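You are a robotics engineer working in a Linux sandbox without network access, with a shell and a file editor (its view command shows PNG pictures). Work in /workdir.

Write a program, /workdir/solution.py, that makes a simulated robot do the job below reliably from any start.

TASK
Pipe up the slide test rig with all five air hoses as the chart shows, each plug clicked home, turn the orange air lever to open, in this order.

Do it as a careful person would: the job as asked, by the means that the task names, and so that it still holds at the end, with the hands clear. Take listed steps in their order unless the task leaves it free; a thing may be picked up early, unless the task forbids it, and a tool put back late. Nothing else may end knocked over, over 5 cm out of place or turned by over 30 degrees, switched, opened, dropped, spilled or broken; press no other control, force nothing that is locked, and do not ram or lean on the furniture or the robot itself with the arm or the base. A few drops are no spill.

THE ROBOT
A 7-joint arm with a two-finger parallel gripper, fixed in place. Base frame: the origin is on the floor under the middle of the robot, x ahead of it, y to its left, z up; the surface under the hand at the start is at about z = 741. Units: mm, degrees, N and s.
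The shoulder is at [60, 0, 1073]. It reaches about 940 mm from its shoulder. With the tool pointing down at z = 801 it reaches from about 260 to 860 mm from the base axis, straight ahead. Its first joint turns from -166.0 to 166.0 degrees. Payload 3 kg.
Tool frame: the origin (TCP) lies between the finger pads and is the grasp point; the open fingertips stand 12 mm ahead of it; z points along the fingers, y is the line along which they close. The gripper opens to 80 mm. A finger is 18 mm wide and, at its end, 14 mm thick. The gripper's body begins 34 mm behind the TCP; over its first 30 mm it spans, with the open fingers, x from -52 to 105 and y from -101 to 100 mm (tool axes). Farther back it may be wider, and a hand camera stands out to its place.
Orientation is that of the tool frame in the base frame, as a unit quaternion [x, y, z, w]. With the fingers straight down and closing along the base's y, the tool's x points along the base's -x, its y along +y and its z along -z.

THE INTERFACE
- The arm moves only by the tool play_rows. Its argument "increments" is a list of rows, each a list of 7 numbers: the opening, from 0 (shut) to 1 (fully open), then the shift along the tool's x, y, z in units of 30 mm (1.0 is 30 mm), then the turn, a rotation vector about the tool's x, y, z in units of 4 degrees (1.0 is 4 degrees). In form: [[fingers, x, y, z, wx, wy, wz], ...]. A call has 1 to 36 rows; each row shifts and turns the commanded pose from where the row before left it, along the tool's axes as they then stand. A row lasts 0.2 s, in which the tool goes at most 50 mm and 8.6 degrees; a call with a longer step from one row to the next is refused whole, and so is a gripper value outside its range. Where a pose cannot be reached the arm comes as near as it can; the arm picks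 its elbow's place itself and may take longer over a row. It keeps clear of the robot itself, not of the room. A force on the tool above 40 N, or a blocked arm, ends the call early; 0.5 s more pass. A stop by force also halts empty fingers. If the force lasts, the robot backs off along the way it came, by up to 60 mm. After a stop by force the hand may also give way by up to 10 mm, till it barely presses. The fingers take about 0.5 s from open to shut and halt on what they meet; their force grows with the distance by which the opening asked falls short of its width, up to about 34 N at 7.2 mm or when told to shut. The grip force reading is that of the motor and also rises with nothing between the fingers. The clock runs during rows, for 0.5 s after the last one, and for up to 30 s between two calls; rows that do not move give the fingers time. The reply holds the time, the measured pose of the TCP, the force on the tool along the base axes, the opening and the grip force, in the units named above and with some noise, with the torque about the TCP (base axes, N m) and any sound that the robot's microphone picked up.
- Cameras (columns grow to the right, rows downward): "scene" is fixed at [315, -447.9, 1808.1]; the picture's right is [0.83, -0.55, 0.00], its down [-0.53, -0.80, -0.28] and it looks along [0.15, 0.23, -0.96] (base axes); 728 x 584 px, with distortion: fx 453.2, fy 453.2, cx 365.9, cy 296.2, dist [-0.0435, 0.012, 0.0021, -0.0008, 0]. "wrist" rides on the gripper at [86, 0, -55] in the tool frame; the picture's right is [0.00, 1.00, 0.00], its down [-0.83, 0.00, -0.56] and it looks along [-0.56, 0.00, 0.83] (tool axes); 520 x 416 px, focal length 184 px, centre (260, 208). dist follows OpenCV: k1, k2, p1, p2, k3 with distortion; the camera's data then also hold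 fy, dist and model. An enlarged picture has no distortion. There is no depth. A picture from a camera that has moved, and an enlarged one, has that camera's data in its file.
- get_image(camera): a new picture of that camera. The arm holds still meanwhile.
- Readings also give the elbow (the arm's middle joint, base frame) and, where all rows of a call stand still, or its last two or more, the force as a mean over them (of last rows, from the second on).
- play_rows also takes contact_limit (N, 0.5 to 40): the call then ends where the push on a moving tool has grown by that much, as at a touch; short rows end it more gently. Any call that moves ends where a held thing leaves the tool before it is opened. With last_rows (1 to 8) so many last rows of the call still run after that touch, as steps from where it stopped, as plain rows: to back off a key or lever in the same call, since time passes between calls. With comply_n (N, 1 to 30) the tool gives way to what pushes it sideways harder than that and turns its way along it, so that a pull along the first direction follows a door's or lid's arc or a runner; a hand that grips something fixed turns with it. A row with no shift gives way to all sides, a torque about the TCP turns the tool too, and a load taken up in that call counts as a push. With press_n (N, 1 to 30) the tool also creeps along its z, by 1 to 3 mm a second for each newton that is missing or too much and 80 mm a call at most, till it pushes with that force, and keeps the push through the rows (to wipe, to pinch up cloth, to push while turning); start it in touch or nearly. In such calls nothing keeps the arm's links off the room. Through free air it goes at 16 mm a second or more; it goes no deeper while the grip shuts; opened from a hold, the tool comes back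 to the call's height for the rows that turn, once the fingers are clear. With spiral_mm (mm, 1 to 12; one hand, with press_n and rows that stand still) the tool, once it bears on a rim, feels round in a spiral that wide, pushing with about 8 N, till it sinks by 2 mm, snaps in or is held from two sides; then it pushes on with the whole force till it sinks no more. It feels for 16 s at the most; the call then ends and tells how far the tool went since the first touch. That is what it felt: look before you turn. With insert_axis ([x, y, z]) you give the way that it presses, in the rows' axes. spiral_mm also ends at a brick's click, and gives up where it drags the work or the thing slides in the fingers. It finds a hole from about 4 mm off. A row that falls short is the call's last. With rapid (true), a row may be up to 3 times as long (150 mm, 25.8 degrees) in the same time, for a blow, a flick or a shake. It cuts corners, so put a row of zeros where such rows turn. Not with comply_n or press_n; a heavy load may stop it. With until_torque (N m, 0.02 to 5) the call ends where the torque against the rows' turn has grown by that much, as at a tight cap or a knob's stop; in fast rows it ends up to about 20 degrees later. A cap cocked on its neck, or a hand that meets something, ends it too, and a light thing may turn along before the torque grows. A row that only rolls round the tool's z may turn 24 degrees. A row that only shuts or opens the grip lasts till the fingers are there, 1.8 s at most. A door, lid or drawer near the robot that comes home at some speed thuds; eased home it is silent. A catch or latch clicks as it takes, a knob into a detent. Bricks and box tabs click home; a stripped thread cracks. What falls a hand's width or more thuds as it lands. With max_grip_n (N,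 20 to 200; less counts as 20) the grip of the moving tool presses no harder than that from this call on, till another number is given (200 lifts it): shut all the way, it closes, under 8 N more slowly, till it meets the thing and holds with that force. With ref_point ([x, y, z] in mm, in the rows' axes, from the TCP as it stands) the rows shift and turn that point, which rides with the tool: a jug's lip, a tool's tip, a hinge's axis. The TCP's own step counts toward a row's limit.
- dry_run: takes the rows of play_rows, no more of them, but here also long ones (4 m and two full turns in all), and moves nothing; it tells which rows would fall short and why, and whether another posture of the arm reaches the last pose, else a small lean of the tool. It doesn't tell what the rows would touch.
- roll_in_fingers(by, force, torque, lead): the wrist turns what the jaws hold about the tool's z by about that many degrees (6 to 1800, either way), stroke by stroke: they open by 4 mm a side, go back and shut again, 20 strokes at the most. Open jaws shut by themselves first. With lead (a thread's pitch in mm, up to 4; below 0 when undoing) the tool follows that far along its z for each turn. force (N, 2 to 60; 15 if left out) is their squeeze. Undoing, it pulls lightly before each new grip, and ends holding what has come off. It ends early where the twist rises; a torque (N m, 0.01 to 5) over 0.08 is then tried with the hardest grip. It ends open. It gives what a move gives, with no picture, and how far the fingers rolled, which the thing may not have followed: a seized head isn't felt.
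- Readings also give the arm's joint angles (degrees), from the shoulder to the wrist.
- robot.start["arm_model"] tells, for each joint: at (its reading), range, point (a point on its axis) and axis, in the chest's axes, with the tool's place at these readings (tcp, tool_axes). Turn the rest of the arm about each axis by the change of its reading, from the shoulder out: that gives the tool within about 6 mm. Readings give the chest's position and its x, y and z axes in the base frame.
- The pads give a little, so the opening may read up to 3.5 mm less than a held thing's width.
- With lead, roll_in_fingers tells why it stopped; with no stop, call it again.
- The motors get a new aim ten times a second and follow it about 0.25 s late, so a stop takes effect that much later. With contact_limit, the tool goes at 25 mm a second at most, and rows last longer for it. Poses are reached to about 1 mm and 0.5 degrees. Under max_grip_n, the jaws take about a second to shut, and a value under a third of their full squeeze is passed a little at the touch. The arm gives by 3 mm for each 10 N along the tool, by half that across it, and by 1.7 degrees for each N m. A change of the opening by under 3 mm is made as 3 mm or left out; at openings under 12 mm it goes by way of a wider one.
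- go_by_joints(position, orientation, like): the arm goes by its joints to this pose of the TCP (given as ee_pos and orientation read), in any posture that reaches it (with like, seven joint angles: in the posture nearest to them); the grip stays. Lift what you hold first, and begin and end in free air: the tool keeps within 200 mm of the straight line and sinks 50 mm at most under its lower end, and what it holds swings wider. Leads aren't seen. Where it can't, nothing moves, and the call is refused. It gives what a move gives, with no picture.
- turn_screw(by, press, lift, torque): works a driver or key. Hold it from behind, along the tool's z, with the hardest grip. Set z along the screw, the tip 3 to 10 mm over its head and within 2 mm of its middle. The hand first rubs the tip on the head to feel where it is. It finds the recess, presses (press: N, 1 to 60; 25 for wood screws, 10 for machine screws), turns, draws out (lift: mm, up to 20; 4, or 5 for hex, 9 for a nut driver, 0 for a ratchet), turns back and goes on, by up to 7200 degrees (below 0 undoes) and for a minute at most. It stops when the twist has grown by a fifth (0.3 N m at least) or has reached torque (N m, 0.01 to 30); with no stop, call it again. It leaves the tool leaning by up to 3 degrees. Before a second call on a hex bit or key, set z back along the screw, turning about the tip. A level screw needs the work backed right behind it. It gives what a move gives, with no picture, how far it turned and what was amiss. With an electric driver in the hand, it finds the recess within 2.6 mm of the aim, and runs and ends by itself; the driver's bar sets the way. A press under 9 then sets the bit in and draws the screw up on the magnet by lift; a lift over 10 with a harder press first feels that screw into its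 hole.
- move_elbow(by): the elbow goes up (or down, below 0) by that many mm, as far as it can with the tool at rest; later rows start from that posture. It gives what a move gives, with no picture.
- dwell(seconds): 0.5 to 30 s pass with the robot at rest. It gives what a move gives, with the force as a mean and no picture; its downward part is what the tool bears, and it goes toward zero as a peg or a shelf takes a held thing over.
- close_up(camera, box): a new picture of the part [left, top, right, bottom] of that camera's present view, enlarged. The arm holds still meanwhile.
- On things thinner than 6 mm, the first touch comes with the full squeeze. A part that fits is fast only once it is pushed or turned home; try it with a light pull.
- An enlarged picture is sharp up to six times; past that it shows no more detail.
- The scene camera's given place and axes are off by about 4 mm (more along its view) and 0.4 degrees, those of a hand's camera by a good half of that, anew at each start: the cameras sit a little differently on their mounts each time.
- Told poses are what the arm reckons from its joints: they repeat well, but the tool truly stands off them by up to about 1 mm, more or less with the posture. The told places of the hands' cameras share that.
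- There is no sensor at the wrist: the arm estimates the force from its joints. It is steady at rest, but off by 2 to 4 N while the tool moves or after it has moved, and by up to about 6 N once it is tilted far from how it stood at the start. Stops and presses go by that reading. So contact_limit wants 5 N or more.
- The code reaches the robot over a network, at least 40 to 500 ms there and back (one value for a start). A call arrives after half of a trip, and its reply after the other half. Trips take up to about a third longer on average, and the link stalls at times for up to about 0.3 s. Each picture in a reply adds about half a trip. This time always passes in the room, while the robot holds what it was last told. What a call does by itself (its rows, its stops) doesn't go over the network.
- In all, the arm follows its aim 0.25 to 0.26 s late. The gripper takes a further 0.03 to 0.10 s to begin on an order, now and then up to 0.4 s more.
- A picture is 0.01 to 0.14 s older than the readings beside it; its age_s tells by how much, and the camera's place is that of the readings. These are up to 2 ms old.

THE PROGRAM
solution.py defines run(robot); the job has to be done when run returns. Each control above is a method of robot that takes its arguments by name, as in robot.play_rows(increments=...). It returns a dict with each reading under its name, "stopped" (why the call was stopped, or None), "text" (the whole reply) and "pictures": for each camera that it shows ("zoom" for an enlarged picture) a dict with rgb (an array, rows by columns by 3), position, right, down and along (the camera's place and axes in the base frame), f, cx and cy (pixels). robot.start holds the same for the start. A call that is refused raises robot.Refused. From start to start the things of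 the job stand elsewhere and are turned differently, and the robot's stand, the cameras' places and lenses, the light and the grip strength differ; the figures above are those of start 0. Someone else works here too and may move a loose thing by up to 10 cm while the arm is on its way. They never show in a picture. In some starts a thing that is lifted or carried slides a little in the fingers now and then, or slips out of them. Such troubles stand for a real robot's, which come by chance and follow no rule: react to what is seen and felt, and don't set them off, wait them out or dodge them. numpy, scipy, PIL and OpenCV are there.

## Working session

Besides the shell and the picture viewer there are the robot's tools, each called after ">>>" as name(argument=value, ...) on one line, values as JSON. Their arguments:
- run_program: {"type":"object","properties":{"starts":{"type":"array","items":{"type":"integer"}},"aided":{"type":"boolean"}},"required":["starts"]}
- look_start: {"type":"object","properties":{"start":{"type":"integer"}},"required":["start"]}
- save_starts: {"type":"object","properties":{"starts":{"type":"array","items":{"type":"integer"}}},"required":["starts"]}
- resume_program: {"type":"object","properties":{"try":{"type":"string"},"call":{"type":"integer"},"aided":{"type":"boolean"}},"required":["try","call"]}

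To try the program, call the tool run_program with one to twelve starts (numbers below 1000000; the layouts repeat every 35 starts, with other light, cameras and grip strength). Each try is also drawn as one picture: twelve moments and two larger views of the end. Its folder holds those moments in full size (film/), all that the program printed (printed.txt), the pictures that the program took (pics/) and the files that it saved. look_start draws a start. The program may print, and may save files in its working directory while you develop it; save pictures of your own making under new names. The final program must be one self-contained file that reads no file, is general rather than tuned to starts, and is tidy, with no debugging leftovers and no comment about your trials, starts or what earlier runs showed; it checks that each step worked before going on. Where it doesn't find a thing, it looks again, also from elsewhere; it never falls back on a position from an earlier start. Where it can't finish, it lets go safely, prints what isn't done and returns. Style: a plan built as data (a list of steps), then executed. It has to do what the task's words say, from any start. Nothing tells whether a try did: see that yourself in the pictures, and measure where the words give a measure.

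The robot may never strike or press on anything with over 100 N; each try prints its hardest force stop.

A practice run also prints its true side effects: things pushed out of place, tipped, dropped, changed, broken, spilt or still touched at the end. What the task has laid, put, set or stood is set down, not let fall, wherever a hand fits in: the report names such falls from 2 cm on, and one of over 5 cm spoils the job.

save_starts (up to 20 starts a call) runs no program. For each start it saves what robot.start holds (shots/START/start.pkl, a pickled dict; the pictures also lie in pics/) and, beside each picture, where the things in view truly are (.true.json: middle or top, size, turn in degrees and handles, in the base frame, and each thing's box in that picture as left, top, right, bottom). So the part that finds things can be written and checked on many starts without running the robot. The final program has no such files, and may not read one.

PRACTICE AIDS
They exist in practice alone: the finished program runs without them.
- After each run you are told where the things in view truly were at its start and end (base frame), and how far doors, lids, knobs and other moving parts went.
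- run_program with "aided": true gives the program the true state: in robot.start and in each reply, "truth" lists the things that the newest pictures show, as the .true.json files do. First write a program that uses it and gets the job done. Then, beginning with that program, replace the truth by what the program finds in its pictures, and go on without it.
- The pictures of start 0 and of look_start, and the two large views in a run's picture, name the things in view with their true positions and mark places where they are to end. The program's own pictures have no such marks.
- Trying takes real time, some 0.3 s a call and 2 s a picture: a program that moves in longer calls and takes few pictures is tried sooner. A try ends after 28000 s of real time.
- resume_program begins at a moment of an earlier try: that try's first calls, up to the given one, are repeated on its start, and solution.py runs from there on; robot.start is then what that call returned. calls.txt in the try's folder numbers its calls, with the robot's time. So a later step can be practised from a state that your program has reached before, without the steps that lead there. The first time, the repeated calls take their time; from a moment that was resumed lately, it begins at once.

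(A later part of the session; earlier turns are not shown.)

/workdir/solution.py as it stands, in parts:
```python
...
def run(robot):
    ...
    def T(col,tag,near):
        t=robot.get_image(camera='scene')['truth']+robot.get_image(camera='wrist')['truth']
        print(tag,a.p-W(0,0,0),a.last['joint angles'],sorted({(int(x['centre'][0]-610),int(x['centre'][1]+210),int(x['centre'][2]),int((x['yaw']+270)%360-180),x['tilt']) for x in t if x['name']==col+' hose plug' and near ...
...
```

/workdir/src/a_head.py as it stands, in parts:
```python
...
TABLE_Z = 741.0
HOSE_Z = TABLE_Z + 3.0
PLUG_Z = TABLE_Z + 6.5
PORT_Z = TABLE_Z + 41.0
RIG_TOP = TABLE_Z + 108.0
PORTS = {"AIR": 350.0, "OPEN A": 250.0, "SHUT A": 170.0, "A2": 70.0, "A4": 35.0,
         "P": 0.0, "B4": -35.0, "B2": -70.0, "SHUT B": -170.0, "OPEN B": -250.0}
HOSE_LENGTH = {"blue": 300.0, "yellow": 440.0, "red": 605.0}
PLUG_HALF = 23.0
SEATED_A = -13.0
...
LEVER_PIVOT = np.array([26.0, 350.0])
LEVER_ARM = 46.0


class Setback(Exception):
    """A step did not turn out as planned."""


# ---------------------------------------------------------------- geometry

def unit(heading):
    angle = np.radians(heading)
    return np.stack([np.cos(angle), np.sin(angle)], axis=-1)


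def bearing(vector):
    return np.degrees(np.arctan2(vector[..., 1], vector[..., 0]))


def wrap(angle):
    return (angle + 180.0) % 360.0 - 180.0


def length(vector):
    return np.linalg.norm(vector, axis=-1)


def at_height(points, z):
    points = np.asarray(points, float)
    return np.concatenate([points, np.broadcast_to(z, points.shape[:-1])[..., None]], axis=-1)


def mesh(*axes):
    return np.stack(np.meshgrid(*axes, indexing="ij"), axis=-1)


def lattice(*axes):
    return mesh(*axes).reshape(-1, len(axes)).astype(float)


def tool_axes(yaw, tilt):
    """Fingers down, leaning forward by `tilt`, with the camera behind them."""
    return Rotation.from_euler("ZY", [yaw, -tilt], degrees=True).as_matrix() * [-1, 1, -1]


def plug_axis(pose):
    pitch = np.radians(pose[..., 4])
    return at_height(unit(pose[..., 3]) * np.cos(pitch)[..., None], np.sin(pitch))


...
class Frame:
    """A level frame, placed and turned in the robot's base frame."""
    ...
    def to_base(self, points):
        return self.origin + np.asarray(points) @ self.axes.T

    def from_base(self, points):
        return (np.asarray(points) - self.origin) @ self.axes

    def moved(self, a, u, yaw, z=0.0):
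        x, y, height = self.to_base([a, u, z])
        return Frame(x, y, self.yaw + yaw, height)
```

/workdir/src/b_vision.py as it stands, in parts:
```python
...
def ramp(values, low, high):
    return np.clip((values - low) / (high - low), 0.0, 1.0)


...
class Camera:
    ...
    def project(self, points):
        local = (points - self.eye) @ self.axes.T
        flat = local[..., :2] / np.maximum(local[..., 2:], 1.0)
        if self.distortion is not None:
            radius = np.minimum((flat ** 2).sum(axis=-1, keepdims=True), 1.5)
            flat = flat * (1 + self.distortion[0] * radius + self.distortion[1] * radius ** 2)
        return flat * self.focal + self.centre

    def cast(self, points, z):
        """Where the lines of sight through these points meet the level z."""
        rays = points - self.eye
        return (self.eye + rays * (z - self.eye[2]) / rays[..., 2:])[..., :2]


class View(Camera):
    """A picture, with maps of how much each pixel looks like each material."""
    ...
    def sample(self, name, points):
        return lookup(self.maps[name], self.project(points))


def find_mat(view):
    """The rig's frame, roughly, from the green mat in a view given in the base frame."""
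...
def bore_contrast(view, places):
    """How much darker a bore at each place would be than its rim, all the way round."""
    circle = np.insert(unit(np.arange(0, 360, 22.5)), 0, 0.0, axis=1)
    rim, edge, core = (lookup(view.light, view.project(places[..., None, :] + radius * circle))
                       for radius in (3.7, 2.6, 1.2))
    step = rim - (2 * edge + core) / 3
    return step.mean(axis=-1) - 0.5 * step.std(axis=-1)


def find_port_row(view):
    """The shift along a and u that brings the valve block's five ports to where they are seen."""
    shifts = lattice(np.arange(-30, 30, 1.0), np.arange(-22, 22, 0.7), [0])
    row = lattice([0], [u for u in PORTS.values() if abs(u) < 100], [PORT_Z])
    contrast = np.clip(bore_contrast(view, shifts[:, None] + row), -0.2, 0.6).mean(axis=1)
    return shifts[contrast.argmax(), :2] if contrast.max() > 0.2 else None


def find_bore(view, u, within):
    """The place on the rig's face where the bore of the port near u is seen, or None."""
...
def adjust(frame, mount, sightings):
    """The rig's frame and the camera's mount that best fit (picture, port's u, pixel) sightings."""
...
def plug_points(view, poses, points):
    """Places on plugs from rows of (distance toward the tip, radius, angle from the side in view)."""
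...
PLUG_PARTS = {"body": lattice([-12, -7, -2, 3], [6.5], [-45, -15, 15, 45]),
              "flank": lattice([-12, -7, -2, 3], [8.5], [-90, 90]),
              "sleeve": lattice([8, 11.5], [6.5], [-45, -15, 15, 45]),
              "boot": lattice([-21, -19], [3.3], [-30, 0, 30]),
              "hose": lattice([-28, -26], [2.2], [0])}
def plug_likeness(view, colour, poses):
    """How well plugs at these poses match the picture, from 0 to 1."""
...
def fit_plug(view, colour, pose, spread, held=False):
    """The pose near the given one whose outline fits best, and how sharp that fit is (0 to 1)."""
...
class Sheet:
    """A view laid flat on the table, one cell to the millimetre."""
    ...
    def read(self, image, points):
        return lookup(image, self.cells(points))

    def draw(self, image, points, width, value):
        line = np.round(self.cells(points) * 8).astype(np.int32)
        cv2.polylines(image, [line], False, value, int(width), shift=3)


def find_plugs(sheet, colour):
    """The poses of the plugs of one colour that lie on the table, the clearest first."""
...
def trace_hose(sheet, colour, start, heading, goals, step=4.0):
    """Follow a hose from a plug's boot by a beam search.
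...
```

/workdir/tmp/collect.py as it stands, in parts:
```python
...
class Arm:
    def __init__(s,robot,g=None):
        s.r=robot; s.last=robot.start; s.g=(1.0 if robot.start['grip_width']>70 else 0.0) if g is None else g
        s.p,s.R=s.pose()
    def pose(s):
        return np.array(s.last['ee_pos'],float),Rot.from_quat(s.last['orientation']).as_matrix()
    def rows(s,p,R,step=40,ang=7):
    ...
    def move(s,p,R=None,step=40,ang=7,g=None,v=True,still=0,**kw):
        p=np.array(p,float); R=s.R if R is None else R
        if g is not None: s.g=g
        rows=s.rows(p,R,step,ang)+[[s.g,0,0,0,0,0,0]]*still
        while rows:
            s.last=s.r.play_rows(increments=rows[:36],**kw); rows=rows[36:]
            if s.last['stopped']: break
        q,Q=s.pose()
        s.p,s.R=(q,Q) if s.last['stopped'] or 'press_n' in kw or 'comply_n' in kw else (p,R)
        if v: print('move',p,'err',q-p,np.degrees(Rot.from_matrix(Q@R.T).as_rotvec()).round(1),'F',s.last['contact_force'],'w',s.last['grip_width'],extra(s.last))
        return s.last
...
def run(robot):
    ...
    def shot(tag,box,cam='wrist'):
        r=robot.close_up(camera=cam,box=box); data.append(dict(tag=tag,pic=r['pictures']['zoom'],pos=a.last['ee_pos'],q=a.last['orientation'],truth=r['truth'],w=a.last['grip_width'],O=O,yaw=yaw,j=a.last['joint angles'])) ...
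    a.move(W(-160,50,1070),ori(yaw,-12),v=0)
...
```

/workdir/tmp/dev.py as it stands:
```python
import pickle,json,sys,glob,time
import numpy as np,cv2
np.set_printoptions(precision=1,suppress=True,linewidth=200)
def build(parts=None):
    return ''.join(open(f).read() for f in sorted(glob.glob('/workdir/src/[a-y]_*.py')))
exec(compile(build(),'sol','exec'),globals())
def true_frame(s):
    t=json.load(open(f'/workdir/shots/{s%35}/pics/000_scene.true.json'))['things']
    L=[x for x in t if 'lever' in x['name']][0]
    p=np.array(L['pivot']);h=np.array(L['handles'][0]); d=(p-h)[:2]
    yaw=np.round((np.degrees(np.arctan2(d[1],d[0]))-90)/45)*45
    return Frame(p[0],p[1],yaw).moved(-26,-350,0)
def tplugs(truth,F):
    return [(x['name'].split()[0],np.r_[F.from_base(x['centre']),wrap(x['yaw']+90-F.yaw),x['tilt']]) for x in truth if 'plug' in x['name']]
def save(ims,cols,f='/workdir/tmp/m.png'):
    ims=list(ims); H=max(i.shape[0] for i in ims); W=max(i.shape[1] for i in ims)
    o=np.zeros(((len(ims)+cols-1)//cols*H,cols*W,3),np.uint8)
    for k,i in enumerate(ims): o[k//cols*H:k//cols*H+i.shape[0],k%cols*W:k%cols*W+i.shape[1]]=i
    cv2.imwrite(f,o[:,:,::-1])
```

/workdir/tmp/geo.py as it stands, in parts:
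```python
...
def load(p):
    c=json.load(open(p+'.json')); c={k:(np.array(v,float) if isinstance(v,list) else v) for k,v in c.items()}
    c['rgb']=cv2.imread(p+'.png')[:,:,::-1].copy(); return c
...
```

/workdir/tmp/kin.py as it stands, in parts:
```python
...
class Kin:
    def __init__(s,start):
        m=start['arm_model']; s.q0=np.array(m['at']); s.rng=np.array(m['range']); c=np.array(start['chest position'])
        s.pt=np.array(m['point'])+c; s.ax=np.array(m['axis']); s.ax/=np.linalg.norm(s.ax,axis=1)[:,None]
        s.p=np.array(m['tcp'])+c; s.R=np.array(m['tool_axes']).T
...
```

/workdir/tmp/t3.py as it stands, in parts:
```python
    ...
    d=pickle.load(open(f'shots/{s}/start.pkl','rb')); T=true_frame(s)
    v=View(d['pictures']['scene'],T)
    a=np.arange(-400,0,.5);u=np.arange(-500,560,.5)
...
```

View /workdir/tmp/m.png

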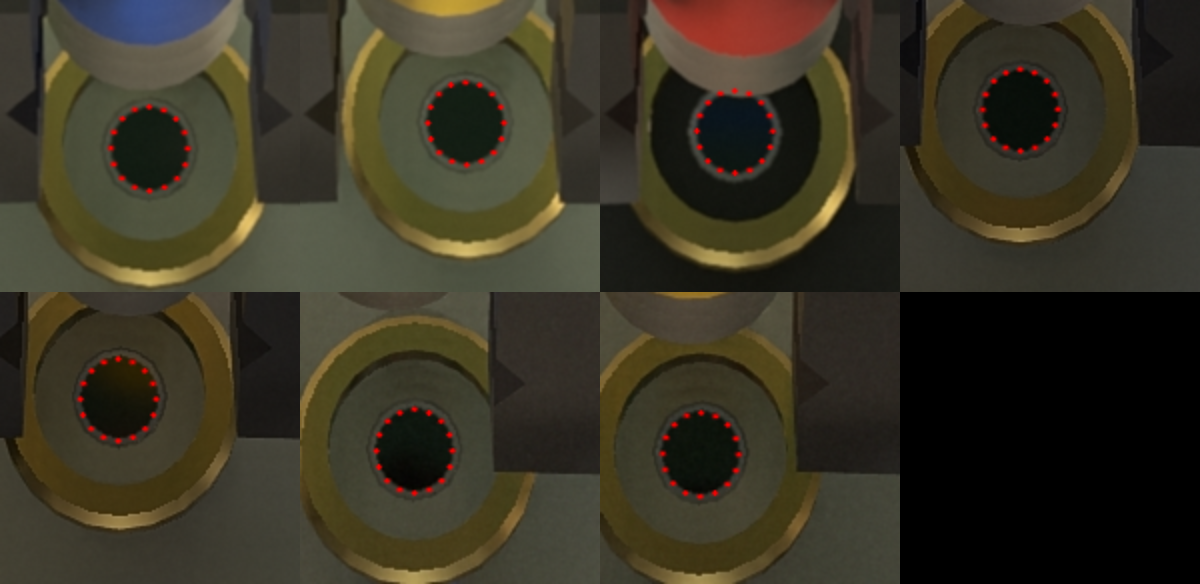

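```bash
cd /workdir; python3 - <<'E'
s=open('src/b_vision.py').read()
s=s.replace("for radius in (3.7, 2.6, 1.2))","for radius in (3.65, 2.75, 1.2))")
s+='''@dataclass(eq=False)
class End:
    """One plug of a hose, and the port that it sits in, if any."""
    pose: np.ndarray
    port: str = None

    def point(self, along):
        return self.pose[:3] + along * plug_axis(self.pose)


@dataclass(eq=False)
class Hose:
    """`path` runs from the first end's boot to the last one's; `whole` if it was seen all the way."""
    colour: str
    ends: list
    path: np.ndarray
    whole: bool

    def leaving(self, end):
        return self.path if end is self.ends[0] else self.path[::-1]


def seated_pose(port):
    return np.array([SEATED_A, PORTS[port], PORT_Z, 0.0, 0.0])


def find_in_port(view, colour, port):
    """The pose of a plug of this colour that sticks in the port, or None."""
    trials = seated_pose(port) + lattice(np.arange(-10, 3, 2), [-1.5, 0, 1.5], [0], [0], [0])
    likeness = view.sample(colour, plug_points(view, trials, PLUG_PARTS["body"])).mean(axis=1)
    likeness += plug_likeness(view, colour, trials)
    if likeness.max() < 1.3:
        return None
    pose, sharpness = fit_plug(view, colour, trials[likeness.argmax()], [1.5, 1, 0, 1, 0])
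    return pose if sharpness > 0.25 else None


def pair_ends(sheet, colour, ends):
    """The hoses that these plugs belong to."""
    boots = [sheet.view.cast(end.point(-PLUG_HALF - 1), HOSE_Z) for end in ends]
    traces, links = [], []
    for index, end in enumerate(ends):
        goals = [(boot, other.pose[3]) for boot, other in zip(boots, ends)]
        traces.append(trace_hose(sheet, colour, boots[index], end.pose[3] + 180, goals))
        links += [(cost, index, other, path) for other, (cost, path) in traces[-1].items()
                  if other not in (None, index)]
    for index, other in itertools.combinations(range(len(ends)), 2):
        first, second = traces[index][None][1], traces[other][None][1]
        path = np.vstack([first, second[::-1]])
        if length(np.diff(path, axis=0)).sum() < 1.15 * HOSE_LENGTH[colour]:
            links.append((1000 + length(first[-1] - second[-1]), index, other, path))
    hoses, free = [], set(range(len(ends)))
    for cost, index, other, path in sorted(links, key=lambda link: link[0]):
        if {index, other} <= free:
            free -= {index, other}
            hoses.append(Hose(colour, [ends[index], ends[other]], path, cost < 1000))
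    return hoses + [Hose(colour, [ends[index]], traces[index][None][1], False) for index in free]


class Scene:
    """The plugs and hoses in one view of the table; `plugged` gives the colour in each used port."""

    def __init__(self, view, low, high, plugged):
        self.sheet = Sheet(view, low, high)
        self.ends = {colour: [] for colour in HOSE_LENGTH}
        for port, colour in plugged.items():
            pose = find_in_port(view, colour, port)
            if pose is not None:
                self.ends[colour].append(End(pose, port))
        for colour, ends in self.ends.items():
            taken = [view.cast(end.pose[:3], PLUG_Z) for end in ends]
            ends += [End(pose) for pose in find_plugs(self.sheet, colour)
                     if all(length(pose[:2] - place) > 14 for place in taken)]

    def hoses(self, colour):
        return pair_ends(self.sheet, colour, self.ends[colour])

    def clutter(self, colour, own_path, own_ends=()):
        """A map of what lies on the table, but for the given part of a hose; plugs weigh more."""
        sheet = self.sheet
        own = sheet.maps[colour].copy()
        sheet.draw(own, own_path, 9, 0.0)
        for end in own_ends:
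            sheet.draw(own, np.array([end.point(-17)[:2], end.point(5)[:2]]), 19, 0.0)
        image = np.minimum(own + sum(sheet.maps[name] for name in HOSE_LENGTH if name != colour), 1.0)
        for end in itertools.chain(*self.ends.values()):
            if end.port is None and end not in own_ends:
                sheet.draw(image, np.array([end.point(-20)[:2], end.point(20)[:2]]), 5, 3.0)
                sheet.draw(image, np.array([end.point(-10)[:2], end.point(9)[:2]]), 12, 3.0)
        return image


'''
open('src/b_vision.py','w').write(s)
E
cat > src/c_arm.py <<'E'
# --------------------------------------------------------------------- arm

class Joints:
    """The arm's kinematics, to tell which poses it takes with its elbow up."""

    def __init__(self, start):
        model, chest = start["arm_model"], np.array(start["chest position"])
        self.at, self.range = np.array(model["at"]), np.array(model["range"])
        self.points, self.tcp = np.array(model["point"]) + chest, np.array(model["tcp"]) + chest
        self.axes = np.array(model["axis"]) / length(np.array(model["axis"]))[:, None]
        self.tool = np.array(model["tool_axes"]).T

    def forward(self, angles):
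        """The tool's place and axes, and their Jacobian."""
        turns = Rotation.from_rotvec(self.axes * (angles - self.at)[:, None], degrees=True).as_matrix()
        turn, shift, axes, points = np.eye(3), np.zeros(3), [], []
        for axis, point, step in zip(self.axes, self.points, turns):
            axes.append(turn @ axis)
            points.append(turn @ point + shift)
            shift, turn = shift + turn @ (point - step @ point), turn @ step
        place, axes = turn @ self.tcp + shift, np.array(axes)
        return place, turn @ self.tool, np.vstack([np.cross(axes, place - points).T, 200 * axes.T])

    def solve(self, place, axes, yaw):
        """Joint angles for a pose in the base frame, or None if the arm would strain for it."""
        azimuth = bearing(place - self.points[0])
        angles = np.array([azimuth, 25, 0, 120, 0, 35, azimuth - yaw])
        for _ in range(40):
            now, turned, jacobian = self.forward(angles)
            error = np.r_[place - now, 200 * Rotation.from_matrix(axes @ turned.T).as_rotvec()]
            if length(error) < 1.0:
                spare = np.minimum(angles - self.range[:, 0], self.range[:, 1] - angles)
                return angles if spare.min() > 14 and abs(angles[4]) < 50 else None
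            jacobian[:, 2] = 0.0
            change = jacobian.T @ np.linalg.solve(jacobian @ jacobian.T + 100 * np.eye(6), error)
            angles = angles + np.clip(np.degrees(change), -20, 20)
        return None


class Arm:
    """Moves the tool and takes pictures, in the rig's frame."""

    def __init__(self, robot):
        self.robot = robot
        self.joints = Joints(robot.start)
        self.frame, self.mount = Frame(), np.zeros(6)
        self.reading = robot.start
        self.opening = robot.start["grip_width"]
        self.aim = np.zeros(5)
        self.sounds = ""

    def call(self, control, **arguments):
        try:
            reply = getattr(self.robot, control)(**arguments)
        except self.robot.Refused as refusal:
            raise Setback(f"{control} was refused: {refusal}") from refusal
        self.sounds += "".join(line for line in reply["text"].splitlines() if line.startswith("heard"))
        if "ee_pos" in reply:
            self.reading = reply
        return reply

    def heard(self, sound):
        """Whether this sound came since the last time of asking."""
        answer = sound in self.sounds
        self.sounds = self.sounds.replace(sound, "")
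        return answer

    @property
    def width(self):
        return self.reading["grip_width"]

    @property
    def force(self):
        return np.array(self.reading["contact_force"]) @ self.frame.axes

    @property
    def pose(self):
        axes = self.frame.axes.T @ Rotation.from_quat(self.reading["orientation"]).as_matrix()
        yaw = self.aim[3] + wrap(bearing(-axes[:, 0]) - self.aim[3])
        return np.r_[self.frame.from_base(self.reading["ee_pos"]), yaw, -np.degrees(np.arcsin(axes[2, 0]))]

    def in_base(self, pose):
        return self.frame.to_base(pose[:3]), self.frame.axes @ tool_axes(*pose[3:])

    def posture(self, pose):
        return self.joints.solve(*self.in_base(pose), pose[3] + self.frame.yaw)

    def move(self, *poses, pace=45.0, opening=None, rest=0, loaded=False, **limits):
        """Go through the poses at `pace` mm a row. Gives False if the arm was stopped.

        With `loaded` the rows go on from the last aim, which a load keeps the tool away from.
        """
        self.opening = self.opening if opening is None else opening
        if loaded:
            before, (place, axes) = self.aim, self.in_base(self.aim)
        else:
            before, place = self.pose, np.array(self.reading["ee_pos"])
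            axes = Rotation.from_quat(self.reading["orientation"]).as_matrix()
        rows = []
        for pose in np.array(poses, float):
            change = pose - before
            count = int(np.ceil(max(length(change[:3]) / pace, length(change[3:]) / 7.5, 1)))
            for index in range(1, count + 1):
                next_place, next_axes = self.in_base(before + change * index / count)
                turn = Rotation.from_matrix(axes.T @ next_axes).as_rotvec(degrees=True)
                rows.append([*(axes.T @ (next_place - place) / 30), *(turn / 4)])
                place, axes = next_place, next_axes
            before = pose
        self.aim = before
        return self.play(rows + [[0] * 6] * rest, **limits)

    def play(self, rows, **limits):
        rows = [[self.opening / 80.0, *map(float, row)] for row in rows]
        for first in range(0, len(rows), 36):
            if self.call("play_rows", increments=rows[first:first + 36], **limits)["stopped"]:
                self.aim = self.pose
                return False
        return True

    def travel(self, *poses, **options):
        """Move through free air, and make sure of having arrived."""
        self.move(*poses, **options)
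        miss = self.pose - poses[-1]
        if length(miss[:3]) > 5 or length(miss[3:]) > 4:
            raise Setback(f"the arm did not arrive ({self.reading['stopped']})")

    def swing(self, pose):
        """Go to a pose high above the bench by the joints, ending with the elbow up."""
        place, axes = self.in_base(pose)
        like = self.posture(pose)
        posture = {} if like is None else {"like": like.tolist()}
        self.call("go_by_joints", position=place.tolist(),
                  orientation=Rotation.from_matrix(axes).as_quat().tolist(), **posture)
        self.aim = np.array(pose, float)

    def grip(self, opening):
        self.opening = opening
        self.play([[0] * 6])

    def view(self, picture):
        return View(picture, self.frame, self.mount)

    def zoom(self, box):
        return self.call("close_up", camera="wrist", box=[int(side) for side in box])["pictures"]["zoom"]

    def look_at(self, points):
        """An enlarged view from the hand of the part of its picture that holds these points."""
        wrist = self.robot.start["pictures"]["wrist"]
        rows, columns = wrist["rgb"].shape[:2]
        pose = self.pose
        axes = tool_axes(*pose[3:])
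        local = ((points - pose[:3]) @ axes - CAMERA_PLACE) @ CAMERA_AXES.T
        pixels = local[:, :2] / local[:, 2:] * wrist["f"] + [wrist["cx"], wrist["cy"]]
        size = np.array([columns, rows])
        half = size / 2 * np.clip((np.ptp(pixels, axis=0) / size).max(), 1 / 6, 1)
        middle = np.clip((pixels.min(axis=0) + pixels.max(axis=0)) / 2, half, size - half)
        return self.view(self.zoom([*(middle - half), *(middle + half)]))

    def look_wide(self):
        """Two enlarged halves of the hand's picture, joined."""
        left, right = self.zoom([10, 45, 260, 245]), self.zoom([260, 45, 510, 245])
        return self.view({**left, "rgb": np.hstack([left["rgb"], right["rgb"]])})


E
python3 - <<'E'
s=open('/workdir/src/a_head.py').read()
s=s.replace('''LEVER_ARM = 46.0
''','''LEVER_ARM = 46.0
LEVER_Z = TABLE_Z + 104.0

# The hand, in the tool's frame.
CAMERA_PLACE = np.array([86.0, 0.0, -55.0])
CAMERA_AXES = np.array([[0.0, 1.0, 0.0], [-0.83, 0.0, -0.56], [-0.56, 0.0, 0.83]])
FINGER_WIDTH = 18.0
FINGER_THICKNESS = 14.0
''')
open('/workdir/src/a_head.py','w').write(s)
E
cat > src/d_plan.py <<'E'
# ---------------------------------------------------------------- planning

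HAND = np.vstack([lattice([-18, 18], np.linspace(-101, 101, 21), [-34]),
                  lattice([-26, 26], [-101, 101], [-70, -100]),
                  lattice([-52, -31], [-16, 0, 16], [-45, -82]),
                  lattice([91], [-25, -12, 0, 12, 25], [-52]),
                  lattice([107], [-25, 25], [-73])])
HOLD_AT = -7.0
GOOD_ENOUGH = 5.0


@dataclass
class Grasp:
    cost: float
    pose: np.ndarray
    opening: float
    flipped: bool = False


def touch_height(tilt):
    """The tool's height when its fingertips touch the mat."""
    return TABLE_Z + 1.2 + unit(tilt) @ [12.0, FINGER_WIDTH / 2]


def least_tilt(port):
    """The lean that keeps the hand's body off the valves and the lever when a plug goes home."""
    return 16.0 if port == "AIR" else 9.0


def hand_is_clear(pose, opening, plugged):
    """Whether the hand keeps off the rig and off the plugs in it."""
    reach = opening / 2 + FINGER_THICKNESS
    fingers = lattice([-9, 9], [-reach, -opening / 2, opening / 2, reach], [12, -15])
    a, u, z = (pose[:3] + np.vstack([HAND, fingers]) @ tool_axes(*pose[3:]).T).T
    hit = (a > -5) & (z < RIG_TOP)
    for port in plugged:
        hit |= (a > -48) & (np.abs(u - PORTS[port]) < 14) & (z < PORT_Z + 10)
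    return not hit.any()


def jaw_clutter(sheet, clutter, own, place, yaw, opening):
    """Square millimetres of other things within the jaws, and of the thing itself under a finger."""
    reach = opening / 2 + FINGER_THICKNESS + 1
    local = lattice(np.arange(-10.0, 10.1, 2), np.arange(-reach, reach + 0.1, 1.5))
    points = place + local[:, :1] * unit(yaw) + local[:, 1:] * unit(yaw + 90)
    under = np.abs(local[:, 1]) > opening / 2 - 1
    return 3.0 * (sheet.read(clutter, points).sum() + sheet.read(own, points[under]).sum())


def plan_plug_grasp(arm, scene, colour, end, stub, port, plugged):
    """The best way to take a plug from the table, or None.

    Near the rig the hand comes down askew and the closing jaws turn the plug. A plug that points
    away from the rig is taken the wrong way round, to be laid down better.
    """
    sheet = scene.sheet
    clutter = scene.clutter(colour, stub, [end])
    own = np.zeros_like(clutter)
    sheet.draw(own, stub, 5, 1.0)
    options = []
    for skew, hold, flipped in itertools.product((0, -15, 15, -30, 30, -42, 42, -52, 52),
                                                 (HOLD_AT, HOLD_AT - 3, HOLD_AT + 3), (False, True)):
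        if abs(skew) > 30 and hold < HOLD_AT:
            continue
        place = end.point(hold)[:2]
        yaw = wrap(end.pose[3] + skew + 180 * flipped)
        cosine, sine = unit(abs(skew))
        opening = min((FINGER_WIDTH * sine + 13) / cosine, 46) + 8
        cost = (jaw_clutter(sheet, clutter, own, place, yaw, opening) / 15 + (skew / 30) ** 2
                + 0.1 * abs(hold - HOLD_AT) + 3.5 * flipped)
        wanted = least_tilt(port) + 4
        for tilt in (0.0,) if flipped else (wanted, wanted - 3, 0.0):
            pose = np.r_[place, touch_height(tilt) + 1.0, yaw, tilt]
            options.append(Grasp(cost + 0.1 * (wanted - tilt) * (not flipped) + 2 * (tilt == 0 and not flipped),
                                 pose, opening, flipped))
    return first_feasible(arm, options, plugged)


def first_feasible(arm, options, plugged):
    for grasp in sorted(options, key=lambda option: option.cost):
        if hand_is_clear(grasp.pose, grasp.opening, plugged) and arm.posture(grasp.pose) is not None:
            return grasp
    return None


def hose_grasps(scene, colour, path, node):
    """Ways to pinch a hose at one node of its path."""
    sheet = scene.sheet
    near = path[max(node - 7, 0):node + 8]
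    clutter = scene.clutter(colour, near)
    own = np.zeros_like(clutter)
    sheet.draw(own, near, 5, 1.0)
    heading = bearing(path[min(node + 2, len(path) - 1)] - path[max(node - 2, 0)])
    options = []
    for skew, turn in itertools.product((0, -25, 25, -45, 45), (0, 180)):
        yaw = wrap(heading + skew + turn)
        cosine, sine = unit(abs(skew))
        opening = (FINGER_WIDTH * sine + 5) / cosine + 12
        cost = (jaw_clutter(sheet, clutter, own, path[node], yaw, opening) / 15
                + (skew / 40) ** 2 + (yaw / 150) ** 2)
        for tilt in (0.0, 16.0):
            options.append(Grasp(cost + tilt / 30, np.r_[path[node], touch_height(tilt) - 0.7, yaw, tilt], opening))
    return options


def place_cost(sheet, crowd, centres, headings):
    """How awkward it would be to take plugs that lie at these places."""
    cosine, sine = np.abs(np.moveaxis(unit(headings), -1, 0))
    room = np.maximum(101 * sine + 20 * cosine, 55) + 20
    cost = (np.maximum(room + centres[..., 0], 0) / 20) ** 2
    cost += (np.maximum(-centres[..., 0] - 280, 0) / 15) ** 2
    cost += (np.maximum(np.abs(centres[..., 1] - 60) - 360, 0) / 20) ** 2
    cost += 3.0 * ramp(np.abs(wrap(headings)), 85, 135)
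    return cost + 30.0 * sheet.read(crowd, centres - 5 * unit(headings))


def trail(end, slack, start, targets):
    """Where a plug ends up, and its heading, when its hose is drawn from start to each target."""
    boot = np.tile(end.point(-PLUG_HALF)[:2], (len(targets), 1))
    centre = np.tile(end.pose[:2], (len(targets), 1))
    slack = max(0.93 * slack, length(boot[0] - start))
    for share in np.linspace(0.05, 1, 20):
        hand = start + share * (targets - start)
        span = length(boot - hand)[:, None]
        boot = hand + (boot - hand) * np.minimum(slack / span, 1.0)
        centre = boot + PLUG_HALF * (centre - boot) / length(centre - boot)[:, None]
    return centre, bearing(centre - boot)


def plan_tug(arm, scene, hose, plugged, setbacks):
    """Where to pinch a hose and where to draw it so that its loose plugs come to lie well.

    Gives the node of the hose's path, the grasp and the tool's pose at the end, or None.
    """
    sheet, path = scene.sheet, hose.path
    crowd = cv2.GaussianBlur(scene.clutter(hose.colour, path, hose.ends), (0, 0), 15)
    arcs = np.r_[0, np.cumsum(length(np.diff(path, axis=0)))]
    shifts = np.vstack([far * unit(np.arange(0, 360, 20)) for far in (45, 75, 110, 150, 200, 250)])
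    plans = []
    for node in range(3, len(path) - 3, 3):
        slacks = list(zip(hose.ends, (arcs[node], arcs[-1] - arcs[node])))
        if any(end.port and slack < 110 for end, slack in slacks) or path[node, 0] < -330:
            continue
        grasp = first_feasible(arm, hose_grasps(scene, hose.colour, path, node), plugged)
        if grasp is None:
            continue
        targets = path[node] + shifts
        cost = grasp.cost + setbacks(path[node]) + length(shifts) / 120
        cost += 100.0 * ((targets[:, 0] < -315) | (targets[:, 0] > -70))
        turns, weights, centres = 0.0, 0.0, []
        for end, slack in slacks:
            boot = end.point(-PLUG_HALF)[:2]
            if end.port:
                cost += 100.0 * (length(targets - boot) > np.maximum(0.85 * slack - 15, length(path[node] - boot)))
                continue
            centre, heading = trail(end, slack, path[node], targets)
            cost += place_cost(sheet, crowd, centre, heading) + min(slack, 150) / 150
            turns = turns + wrap(bearing(centre - targets) - bearing(end.pose[:2] - path[node])) / slack ** 2
            weights += 1 / slack ** 2
            centres.append(centre)
        if len(centres) == 2:
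            cost += 4.0 * ramp(length(centres[0] - centres[1]), 45, 20)
        for index in np.argsort(cost)[:8]:
            yaw = grasp.pose[3] + turns[index] / weights
            plans.append((cost[index], node, grasp, np.r_[targets[index], touch_height(0) + 6, yaw, 0]))
    for cost, node, grasp, goal in sorted(plans, key=lambda plan: plan[0]):
        goal[3] = np.clip(goal[3], -95, 130)
        if cost < 100 and hand_is_clear(goal, 20, plugged) and arm.posture(goal) is not None:
            return node, grasp, goal
    return None


def assign_ports(hose, ports):
    """Pairs of a loose plug and its port, chosen so that the hose will not cross itself."""
    free = [port for port in sorted(ports, key=PORTS.get) if all(end.port != port for end in hose.ends)]
    loose = [end for end in hose.ends if end.port is None]
    if len(loose) == 2:
        first, last = (end.pose[3] for end in hose.ends)
        headings = np.r_[first + 180, bearing(np.diff(hose.path[::2], axis=0)), last]
        if wrap(np.diff(headings)).sum() + wrap(first) - wrap(last) > 0:
            free.reverse()
    return list(zip(loose, free))


E
cat > src/e_job.py <<'E'
# --------------------------------------------------------------------- job

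SURVEY_POSE = np.array([-91.0, 30.0, TABLE_Z + 366.0, 0.0, -22.0])
TABLE_LOW, TABLE_HIGH = (-380, -500), (0, 560)
CLEAR_Z = RIG_TOP + 20.0
CARRY_Z = PORT_Z + 24.0
PORT_VIEWS = [(-50, 0, 35, (-70, 70)), (-50, 0, -35, (-70, 70)), (-55, -190, 0, (-250, -170)),
              (-50, 270, 0, (170, 350))]


def changed(pose, **parts):
    """A copy of a tool pose with some of a, u, z, yaw and tilt replaced."""
    return np.array([parts.get(name, value) for name, value in zip(("a", "u", "z", "yaw", "tilt"), pose)], float)


class Fitter:
    """Carries out the steps of the plan."""

    def __init__(self, robot):
        self.arm = Arm(robot)
        self.plugged = {}
        self.failed_at = []
        self.scene = None

    # Finding the rig.

    def find_rig(self):
        arm = self.arm
        pictures = itertools.chain(arm.robot.start["pictures"].values(), self.look_around())
        frame = next(filter(None, (find_mat(View(picture, Frame())) for picture in pictures)), None)
        if frame is None:
            raise Setback("the mat in front of the rig is not to be seen")
        arm.frame = frame
        arm.swing(changed(SURVEY_POSE, z=SURVEY_POSE[2] + 40))
        arm.frame = find_mat(View(arm.call("get_image", camera="wrist")["pictures"]["wrist"], Frame())) or frame

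    def look_around(self):
        arm = self.arm
        for azimuth in (0, -50, 50):
            arm.swing(np.r_[400 * unit(azimuth), TABLE_Z + 450, azimuth, -15])
            for camera in ("wrist", "scene"):
                yield arm.call("get_image", camera=camera)["pictures"][camera]

    def measure_ports(self):
        """Fit the rig's place and the hand camera's mount to the ports, seen from several sides."""
        arm = self.arm
        sightings = []
        for index, (a, u, yaw, span) in enumerate([(-170, 0, 0, (-70, 70)), *PORT_VIEWS]):
            arm.travel([a, u, CLEAR_Z + (50 if index == 0 else 0), yaw, 14], opening=80, rest=1)
            view = arm.look_at(lattice([0], [span[0] - 45, span[1] + 45], [PORT_Z - 25, PORT_Z + 25]))
            if index == 0:
                shift = find_port_row(view)
                if shift is None:
                    raise Setback("the valve block's ports are not to be seen")
                arm.frame = arm.frame.moved(*shift, 0.0)
                view = arm.view(view.picture)
            for port in (u for u in PORTS.values() if span[0] <= u <= span[1]):
                bore = find_bore(view, port, 6)
                if bore is not None:
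                    sightings.append((view.picture, port, view.project(bore)))
            arm.frame, arm.mount, misfit = adjust(arm.frame, arm.mount, sightings) if index > 1 else (
                arm.frame, arm.mount, 0)
        if len(sightings) < 12 or misfit > 2.0:
            raise Setback("the ports could not be measured")

    # Looking at the table.

    def rise(self):
        pose = self.arm.pose
        return [changed(pose, z=CLEAR_Z)] if pose[2] < CLEAR_Z else []

    def survey(self):
        """Look over the whole table, and note which ports still hold their plugs."""
        arm = self.arm
        arm.move(*self.rise(), SURVEY_POSE, rest=1)
        joints = arm.reading["joint angles"]
        if abs(joints[2]) > 35 or length(arm.pose - SURVEY_POSE) > 5:
            arm.swing(SURVEY_POSE)
        self.scene = Scene(arm.look_wide(), TABLE_LOW, TABLE_HIGH, self.plugged)
        held = {end.port for ends in self.scene.ends.values() for end in ends}
        self.plugged = {port: colour for port, colour in self.plugged.items() if port in held}
        return self.scene

    def look_down(self, place, yaw):
        """Look straight down on a place from near by, so that heights do not mislead."""
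        arm = self.arm
        pose = np.r_[place + 72 * unit(yaw), TABLE_Z + 145, yaw, -10]
        if arm.posture(pose) is None:
            pose = np.r_[place + [72, 0], TABLE_Z + 145, 0, -10]
        if arm.posture(pose) is None:
            pose = np.r_[place, TABLE_Z + 145, 0, 0]
        arm.travel(pose, opening=40, rest=1)
        view = arm.look_at(at_height(place + 72 * unit(np.arange(0, 360, 30)), HOSE_Z))
        return Scene(view, np.round(place) - 90, np.minimum(np.round(place) + 90, [0, np.inf]), {})

    def setbacks(self, place):
        return 3.0 * sum(length(place - other) < 15 for other in self.failed_at)

    # Handling plugs and hoses.

    def take(self, grasp):
        """Come straight down on a grasp and shut the jaws."""
        arm, pose = self.arm, grasp.pose
        arm.travel(changed(pose, z=CLEAR_Z), changed(pose, z=pose[2] + 45), opening=grasp.opening)
        arm.travel(changed(pose, z=pose[2] + 16), pace=15)
        arm.move(pose, pace=5, contact_limit=6)
        if arm.pose[2] > pose[2] + 6:
            raise Setback("a finger came down on something")
        arm.grip(0)

    def set_down(self, pose):
        """Carry what is held to a pose just above the table, and let go of it there."""
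        arm = self.arm
        arm.travel(*self.way_out(pose[3]), changed(pose, z=CARRY_Z), changed(pose, z=pose[2] + 16), pace=25)
        arm.move(pose, pace=5, contact_limit=6)
        arm.grip(24)

    def way_out(self, yaw):
        """Poses that lift the hand and bring it far enough from the rig to turn to this yaw."""
        lifted = changed(self.arm.pose, z=CARRY_Z)
        turning = np.linspace(lifted[3], yaw, 12)
        for a in np.arange(lifted[0], lifted[0] - 130, -10):
            if all(hand_is_clear(changed(lifted, a=a, yaw=between), 14, ()) for between in turning):
                break
        return [lifted, changed(lifted, a=a)]

    def tug(self, hose):
        """Draw a hose along the table so that its plugs can be taken."""
        plan = plan_tug(self.arm, self.scene, hose, self.plugged, self.setbacks)
        if plan is None:
            raise Setback(f"the {hose.colour} hose offers no hold")
        node, grasp, goal = plan
        place = grasp.pose[:2]
        self.failed_at.append(place)
        scene = self.look_down(place, grasp.pose[3])
        path = hose.path[max(node - 12, 0):node + 13]
        node = min(node, 12)
        tint = cv2.GaussianBlur(scene.sheet.maps[hose.colour], (0, 0), 1.5)
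        shifts = lattice(np.arange(-15, 16), np.arange(-15, 16))
        match = scene.sheet.read(tint, path[max(node - 4, 0):node + 5] + shifts[:, None]).mean(axis=1)
        best = (match - 0.01 * length(shifts)).argmax()
        if match[best] < 0.5:
            raise Setback(f"the {hose.colour} hose is no longer where it was")
        options = [option for option in hose_grasps(scene, hose.colour, path + shifts[best], node)
                   if abs(option.pose[3] - grasp.pose[3]) < 50]
        self.take(first_feasible(self.arm, options, self.plugged) or grasp)
        if not 0.8 < self.arm.width < 6:
            raise Setback(f"the jaws missed the {hose.colour} hose")
        self.set_down(goal)
        self.failed_at.pop()

    def lay_aside(self, hose, grasp):
        """Lay the held plug on a free spot, pointing to the rig as nearly as the wrist allows."""
        arm, sheet = self.arm, self.scene.sheet
        now = arm.pose
        crowd = cv2.GaussianBlur(self.scene.clutter(hose.colour, hose.path, hose.ends), (0, 0), 15)
        yaws = np.arange(-120, 151, 30.0)
        spots = lattice(np.arange(-280, -79, 20), now[1] + np.arange(-140, 141, 20), yaws)
        headings = spots[:, 2] + 180 * grasp.flipped
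        cost = place_cost(sheet, crowd, spots[:, :2], headings) + np.abs(wrap(headings)) / 40
        cost += length(spots[:, :2] - now[:2]) / 80 + [self.setbacks(spot[:2]) for spot in spots]
        for end in hose.ends:
            if end.port:
                span = length(spots[:, :2] - PLUG_HALF * unit(headings) - end.point(-PLUG_HALF)[:2])
                cost += 100.0 * (span > HOSE_LENGTH[hose.colour] - 70)
            elif length(end.pose[:2] - grasp.pose[:2]) > 15:
                cost += 5.0 * ramp(length(spots[:, :2] - end.pose[:2]), 70, 30)
        options = [Grasp(price, np.r_[spot[:2], grasp.pose[2] + 1, spot[2], grasp.pose[4]], 24)
                   for price, spot in zip(cost, spots)]
        self.set_down((first_feasible(arm, options, self.plugged) or grasp).pose)

    def plug_in(self, hose, end, grasp, port):
        """Take one plug and push it home in its port."""
        arm, colour = self.arm, hose.colour
        self.failed_at.append(end.pose[:2])
        scene = self.look_down(end.pose[:2], grasp.pose[3])
        near = [other for other in scene.ends[colour] if length(other.pose[:2] - end.pose[:2]) < 12]
        if not near:
            raise Setback(f"the {colour} plug is no longer where it was")
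        stub = trace_hose(scene.sheet, colour, near[0].point(-PLUG_HALF - 1)[:2], near[0].pose[3] + 180, [])
        grasp = plan_plug_grasp(arm, scene, colour, near[0], stub[None][1][:9], port, self.plugged)
        if grasp is None:
            raise Setback(f"the {colour} plug cannot be reached")
        self.take(grasp)
        if not 9.5 < arm.width < 14:
            raise Setback(f"the jaws did not close cleanly on the {colour} plug")
        if grasp.flipped or grasp.pose[4] < least_tilt(port) or not self.insert(colour, port, grasp):
            self.lay_aside(hose, grasp)
        else:
            self.failed_at.pop()

    def sight(self, colour, port, expected):
        """The held plug's pose and the place of the port's bore, from one picture."""
        arm = self.arm
        view = arm.look_at(np.vstack([lattice([0], PORTS[port] + np.array([-9, 9]), [PORT_Z - 9, PORT_Z + 9]),
                                      expected[:3] + lattice([-28], [-10, 10], [-10, 8])]))
        plug, sharpness = fit_plug(view, colour, expected, [3.5, 1, 2.5, 1.5, 6], held=True)
        if sharpness < 0.55 or abs(plug[4] - expected[4]) > 8 or length(plug[:3] - expected[:3]) > 5:
            plug, sharpness = fit_plug(view, colour, plug, [3.5, 1, 2.5, 1.5, 6], held=True)
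        bore = find_bore(view, PORTS[port], 3.5)
        return plug if sharpness > 0.45 else None, np.array([0, PORTS[port], PORT_Z]) if bore is None else bore

    def insert(self, colour, port, grasp):
        """Carry the held plug to the port and push till it clicks. Gives False if it is still held."""
        arm = self.arm
        plug = np.array([-61.0, PORTS[port], PORT_Z - 2.0, 0.0, 0.0])
        front = np.r_[plug[:3] + [HOLD_AT, 0, grasp.pose[2] - PLUG_Z], 0, grasp.pose[4]]
        arm.travel(*self.way_out(0), changed(front, a=-115, z=CARRY_Z), front, pace=30, rest=1)
        for _ in range(3):
            if arm.width < 9:
                raise Setback(f"the {colour} plug slipped out of the jaws")
            plug, bore = self.sight(colour, port, plug)
            if plug is None:
                return False
            front = arm.pose
            tilt = np.clip(front[4] - plug[4], least_tilt(port), 27)
            turn = tool_axes(front[3] - plug[3], tilt) @ tool_axes(*front[3:]).T
            tip = turn @ (plug[:3] + PLUG_HALF * plug_axis(plug) - front[:3])
            if abs(plug[4] + tilt - front[4]) > 5 or not 25.5 < tip[0] < 37 or not -13 < tip[2] < 2:
                return False
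            home = np.r_[bore + [SEATED_A + PLUG_HALF, 0, 0.6] - tip, front[3] - plug[3], tilt]
            if self.push(home):
                self.plugged[port] = colour
                arm.grip(22)
                return True
            arm.travel(changed(home, a=home[0] - 20), front, pace=10, loaded=True, rest=1)
        return False

    def push(self, home):
        """Push the held plug to the pose `home` and as far past it as its catch needs."""
        arm = self.arm
        arm.travel(changed(home, a=home[0] - 16), pace=12, rest=1)
        arm.heard("snap")
        resting = arm.force
        for depth in (-5.0, 5.0, 8.0, 10.0):
            if not arm.move(changed(home, a=home[0] + depth), pace=2.5, loaded=depth > 0):
                return False
            if arm.heard("snap"):
                arm.move(changed(arm.aim, a=arm.pose[0]), pace=5, loaded=True)
                return True
            if resting[0] - arm.force[0] > (9 if depth < 0 else 27):
                return False
        return False

    def let_go(self):
        """Put down whatever is in the jaws, and raise the hand."""
        arm = self.arm
        if arm.opening == 0 and arm.width > 0.8:
            pose = arm.pose
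            if pose[2] > touch_height(pose[4]) + 8:
                pose = changed(pose, a=min(pose[0], -110))
                arm.move(pose, pace=15)
                arm.move(changed(pose, z=touch_height(pose[4]) + 3), pace=5, contact_limit=6)
        if arm.opening == 0:
            arm.grip(min(max(arm.width + 10, 22), 80))
        if self.rise():
            arm.move(*self.rise(), pace=25)

    # The steps of the plan.

    def pick_hose(self, colour, ports):
        """The hose that is already in one of these ports, or else the loose one nearest to them."""
        hoses = [hose for hose in self.scene.hoses(colour) if all(end.port in (None, *ports) for end in hose.ends)]
        if not hoses:
            raise Setback(f"no {colour} hose is to be seen")
        middle = np.mean([PORTS[port] for port in ports])
        return min(hoses, key=lambda hose: (all(end.port is None for end in hose.ends), -len(hose.ends),
                                            abs(hose.path[:, 1].mean() - middle)))

    def advance(self, colour, ports, patience):
        """Do the one next thing that brings this hose nearer to its ports."""
        hose = self.pick_hose(colour, ports)
        options = []
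        for end, port in assign_ports(hose, ports):
            grasp = plan_plug_grasp(self.arm, self.scene, colour, end, hose.leaving(end)[:9], port, self.plugged)
            if grasp is not None:
                options.append((grasp.cost + self.setbacks(end.pose[:2]) + 0.5 * (port != ports[0]), end, grasp, port))
        best = min(options, key=lambda option: option[0], default=None)
        if best is not None and best[0] < GOOD_ENOUGH + patience:
            self.plug_in(hose, *best[1:])
        else:
            self.tug(hose)

    def connect(self, colour, *ports):
        for attempt in range(12):
            try:
                if self.scene is None:
                    self.survey()
                if all(port in self.plugged for port in ports):
                    return
                self.advance(colour, ports, max(attempt - 3, 0))
            except Setback as setback:
                print(f"{' - '.join(ports)}: {setback}")
                self.let_go()
            self.scene = None
        raise Setback(f"the {colour} hose could not be plugged into {' and '.join(ports)}")

    def open_lever(self):
        arm = self.arm

        def at(angle):
            return np.r_[LEVER_PIVOT + LEVER_ARM * unit(-90 - angle), LEVER_Z, 90 - angle, 0]

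        arm.travel(*self.rise(), changed(at(0), z=LEVER_Z + 50), opening=32)
        arm.move(at(0), pace=5, contact_limit=8)
        arm.grip(0)
        arm.move(*[at(angle) for angle in np.linspace(6, 92, 15)])
        arm.grip(32)
        arm.move(changed(arm.pose, z=LEVER_Z + 60), pace=20)


PLAN = [("find_rig",),
        ("measure_ports",),
        ("connect", "blue", "A2", "SHUT A"),
        ("connect", "blue", "B2", "SHUT B"),
        ("connect", "yellow", "A4", "OPEN A"),
        ("connect", "yellow", "B4", "OPEN B"),
        ("connect", "red", "P", "AIR"),
        ("open_lever",)]


def run(robot):
    fitter = Fitter(robot)
    for index, (action, *details) in enumerate(PLAN):
        try:
            getattr(fitter, action)(*details)
        except Setback as setback:
            fitter.let_go()
            print(f"Stopped: {setback}. Not done:", "; ".join(" ".join(step) for step in PLAN[index:]))
            return
    print("All five hoses are plugged in and the air lever is open.")
E
cat > tmp/t5.py <<'E'
exec(open('/workdir/tmp/dev.py').read())
def flat(view,low,high):
    P=at_height(mesh(np.arange(low[0],high[0]),np.arange(low[1],high[1])),HOSE_Z)
    return cv2.remap(view.picture['rgb'],view.project(P).astype('f4'),None,cv2.INTER_LINEAR)
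ims=[]
for s in (6,4,11):
    D=pickle.load(open(f'runs/010_start{s}/data.pkl','rb')); T=true_frame(s)
    sv=[x for x in D if x['tag']=='survey']
    for x,y in zip(sv[::2],sv[1::2]):
        print(x['pic']['cx'],y['pic']['cx'])
        k=int(round(x['pic']['cx']-y['pic']['cx']))
        pic={**x['pic'],'rgb':np.hstack([x['pic']['rgb'][:,:k],y['pic']['rgb']])}
        t0=time.time(); v=View(pic,T); sc=Scene(v,TABLE_LOW,TABLE_HIGH,{}); t1=time.time()
        im=flat(v,TABLE_LOW,TABLE_HIGH)
        for c in HOSE_LENGTH:
            for h in sc.hoses(c):
                print(c,len(h.ends),h.whole,len(h.path)*4,[e.pose[[0,1,3]] for e in h.ends])
                sc.sheet.draw(im,h.path,1,(255,255,255))
                for e in h.ends: sc.sheet.draw(im,np.array([e.point(0)[:2],e.point(35)[:2]]),1,(255,0,255))
        print(t1-t0,time.time()-t1); ims.append(im[::-1,::-1])
save(ims,2)
E
python3 tmp/t5.py
```

```text
499.2 20.8
blue 2 True 328 [array([-90.4, 224.5, -80.3]), array([-134.4,  218.5,  -82.3])]
blue 1 False 216 [array([-100.1, -158.8,   85.3])]
yellow 2 True 456 [array([-109.8,  -31.8,   87.1]), array([-153.5,  -30.2,   86.9])]
yellow 2 True 460 [array([-130.5,  124.1,  -58. ]), array([-168.2,  101.3,  -58.3])]
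yellow 1 False 440 [array([-184.4,  133.7,  115.2])]
red 2 True 592 [array([-245.1,   -0.9,  -67.4]), array([-286.4,  -16.5,  -69.5])]
1.7315587997436523 1.9530565738677979
499.2 20.8
red 1 False 232 [array([-286.8,  -20.4,  -67. ])]
0.4678518772125244 0.31966400146484375
499.2 20.8
blue 2 True 316 [array([-129.5, -123.2,   80.7]), array([ -86.5, -130.7,   78.9])]
blue 1 False 300 [array([-98.5, 117.8, -68.6])]
yellow 2 True 452 [array([-230.9,  226.5,  -88.9]), array([-187.9,  227.3,  -88.3])]
yellow 1 False 328 [array([-98.7,  45. ,  79.5])]
red 2 True 628 [array([-235.7,    5.6,  -95.4]), array([-192.1,    1.3,  -96.2])]
1.3268814086914062 1.3055031299591064
499.2 20.8
yellow 2 True 448 [array([-230.2,  224.3,  -97.8]), array([-190.1,  223.9, -103.8])]
yellow 2 True 416 [array([-226.5,  261.5,   95.9]), array([-221.4,  215.4, -171.5])]
red 2 True 628 [array([-190.4,    1.6,  -96.8]), array([-237.5,    5.8,  -95.2])]
0.8001179695129395 1.0859112739562988
499.2 20.8
blue 2 True 324 [array([-72.2, 154.1, -87.1]), array([-113.2,  148.2,  -81.2])]
blue 2 True 316 [array([-135.5,  -57.3,   89.1]), array([-91.8, -57.8,  88. ])]
yellow 2 True 460 [array([-175.2,  187.1,  -92. ]), array([-219.2,  190.2,  -94.1])]
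yellow 2 True 464 [array([-84.6, -23.9, -88.2]), array([-99.6,   8.2, 127.9])]
red 2 True 632 [array([-252. ,  -46.1, -107.9]), array([-293.9,  -32.8, -107.9])]
1.684173345565796 1.6542463302612305
499.2 20.8
blue 2 True 328 [array([-112.9,  148.3,  -81.4]), array([-72.3, 154.1, -90.5])]
blue 2 True 308 [array([-84.9, -57.2,  57.9]), array([-131.5,  -56. ,   83.6])]
blue 1 False 96 [array([-175.1,  -99.4, -184.8])]
yellow 2 True 452 [array([-210. ,  195.1,  -82.5]), array([-172.3,  186.6,  -99.7])]
yellow 2 True 472 [array([-83.6, -24.5, -73.3]), array([-99.6,   7.8, 126.7])]
red 2 True 632 [array([-251.8,  -47. , -106.3]), array([-293.3,  -33.3, -108.4])]
0.777756929397583 0.9901137351989746
```

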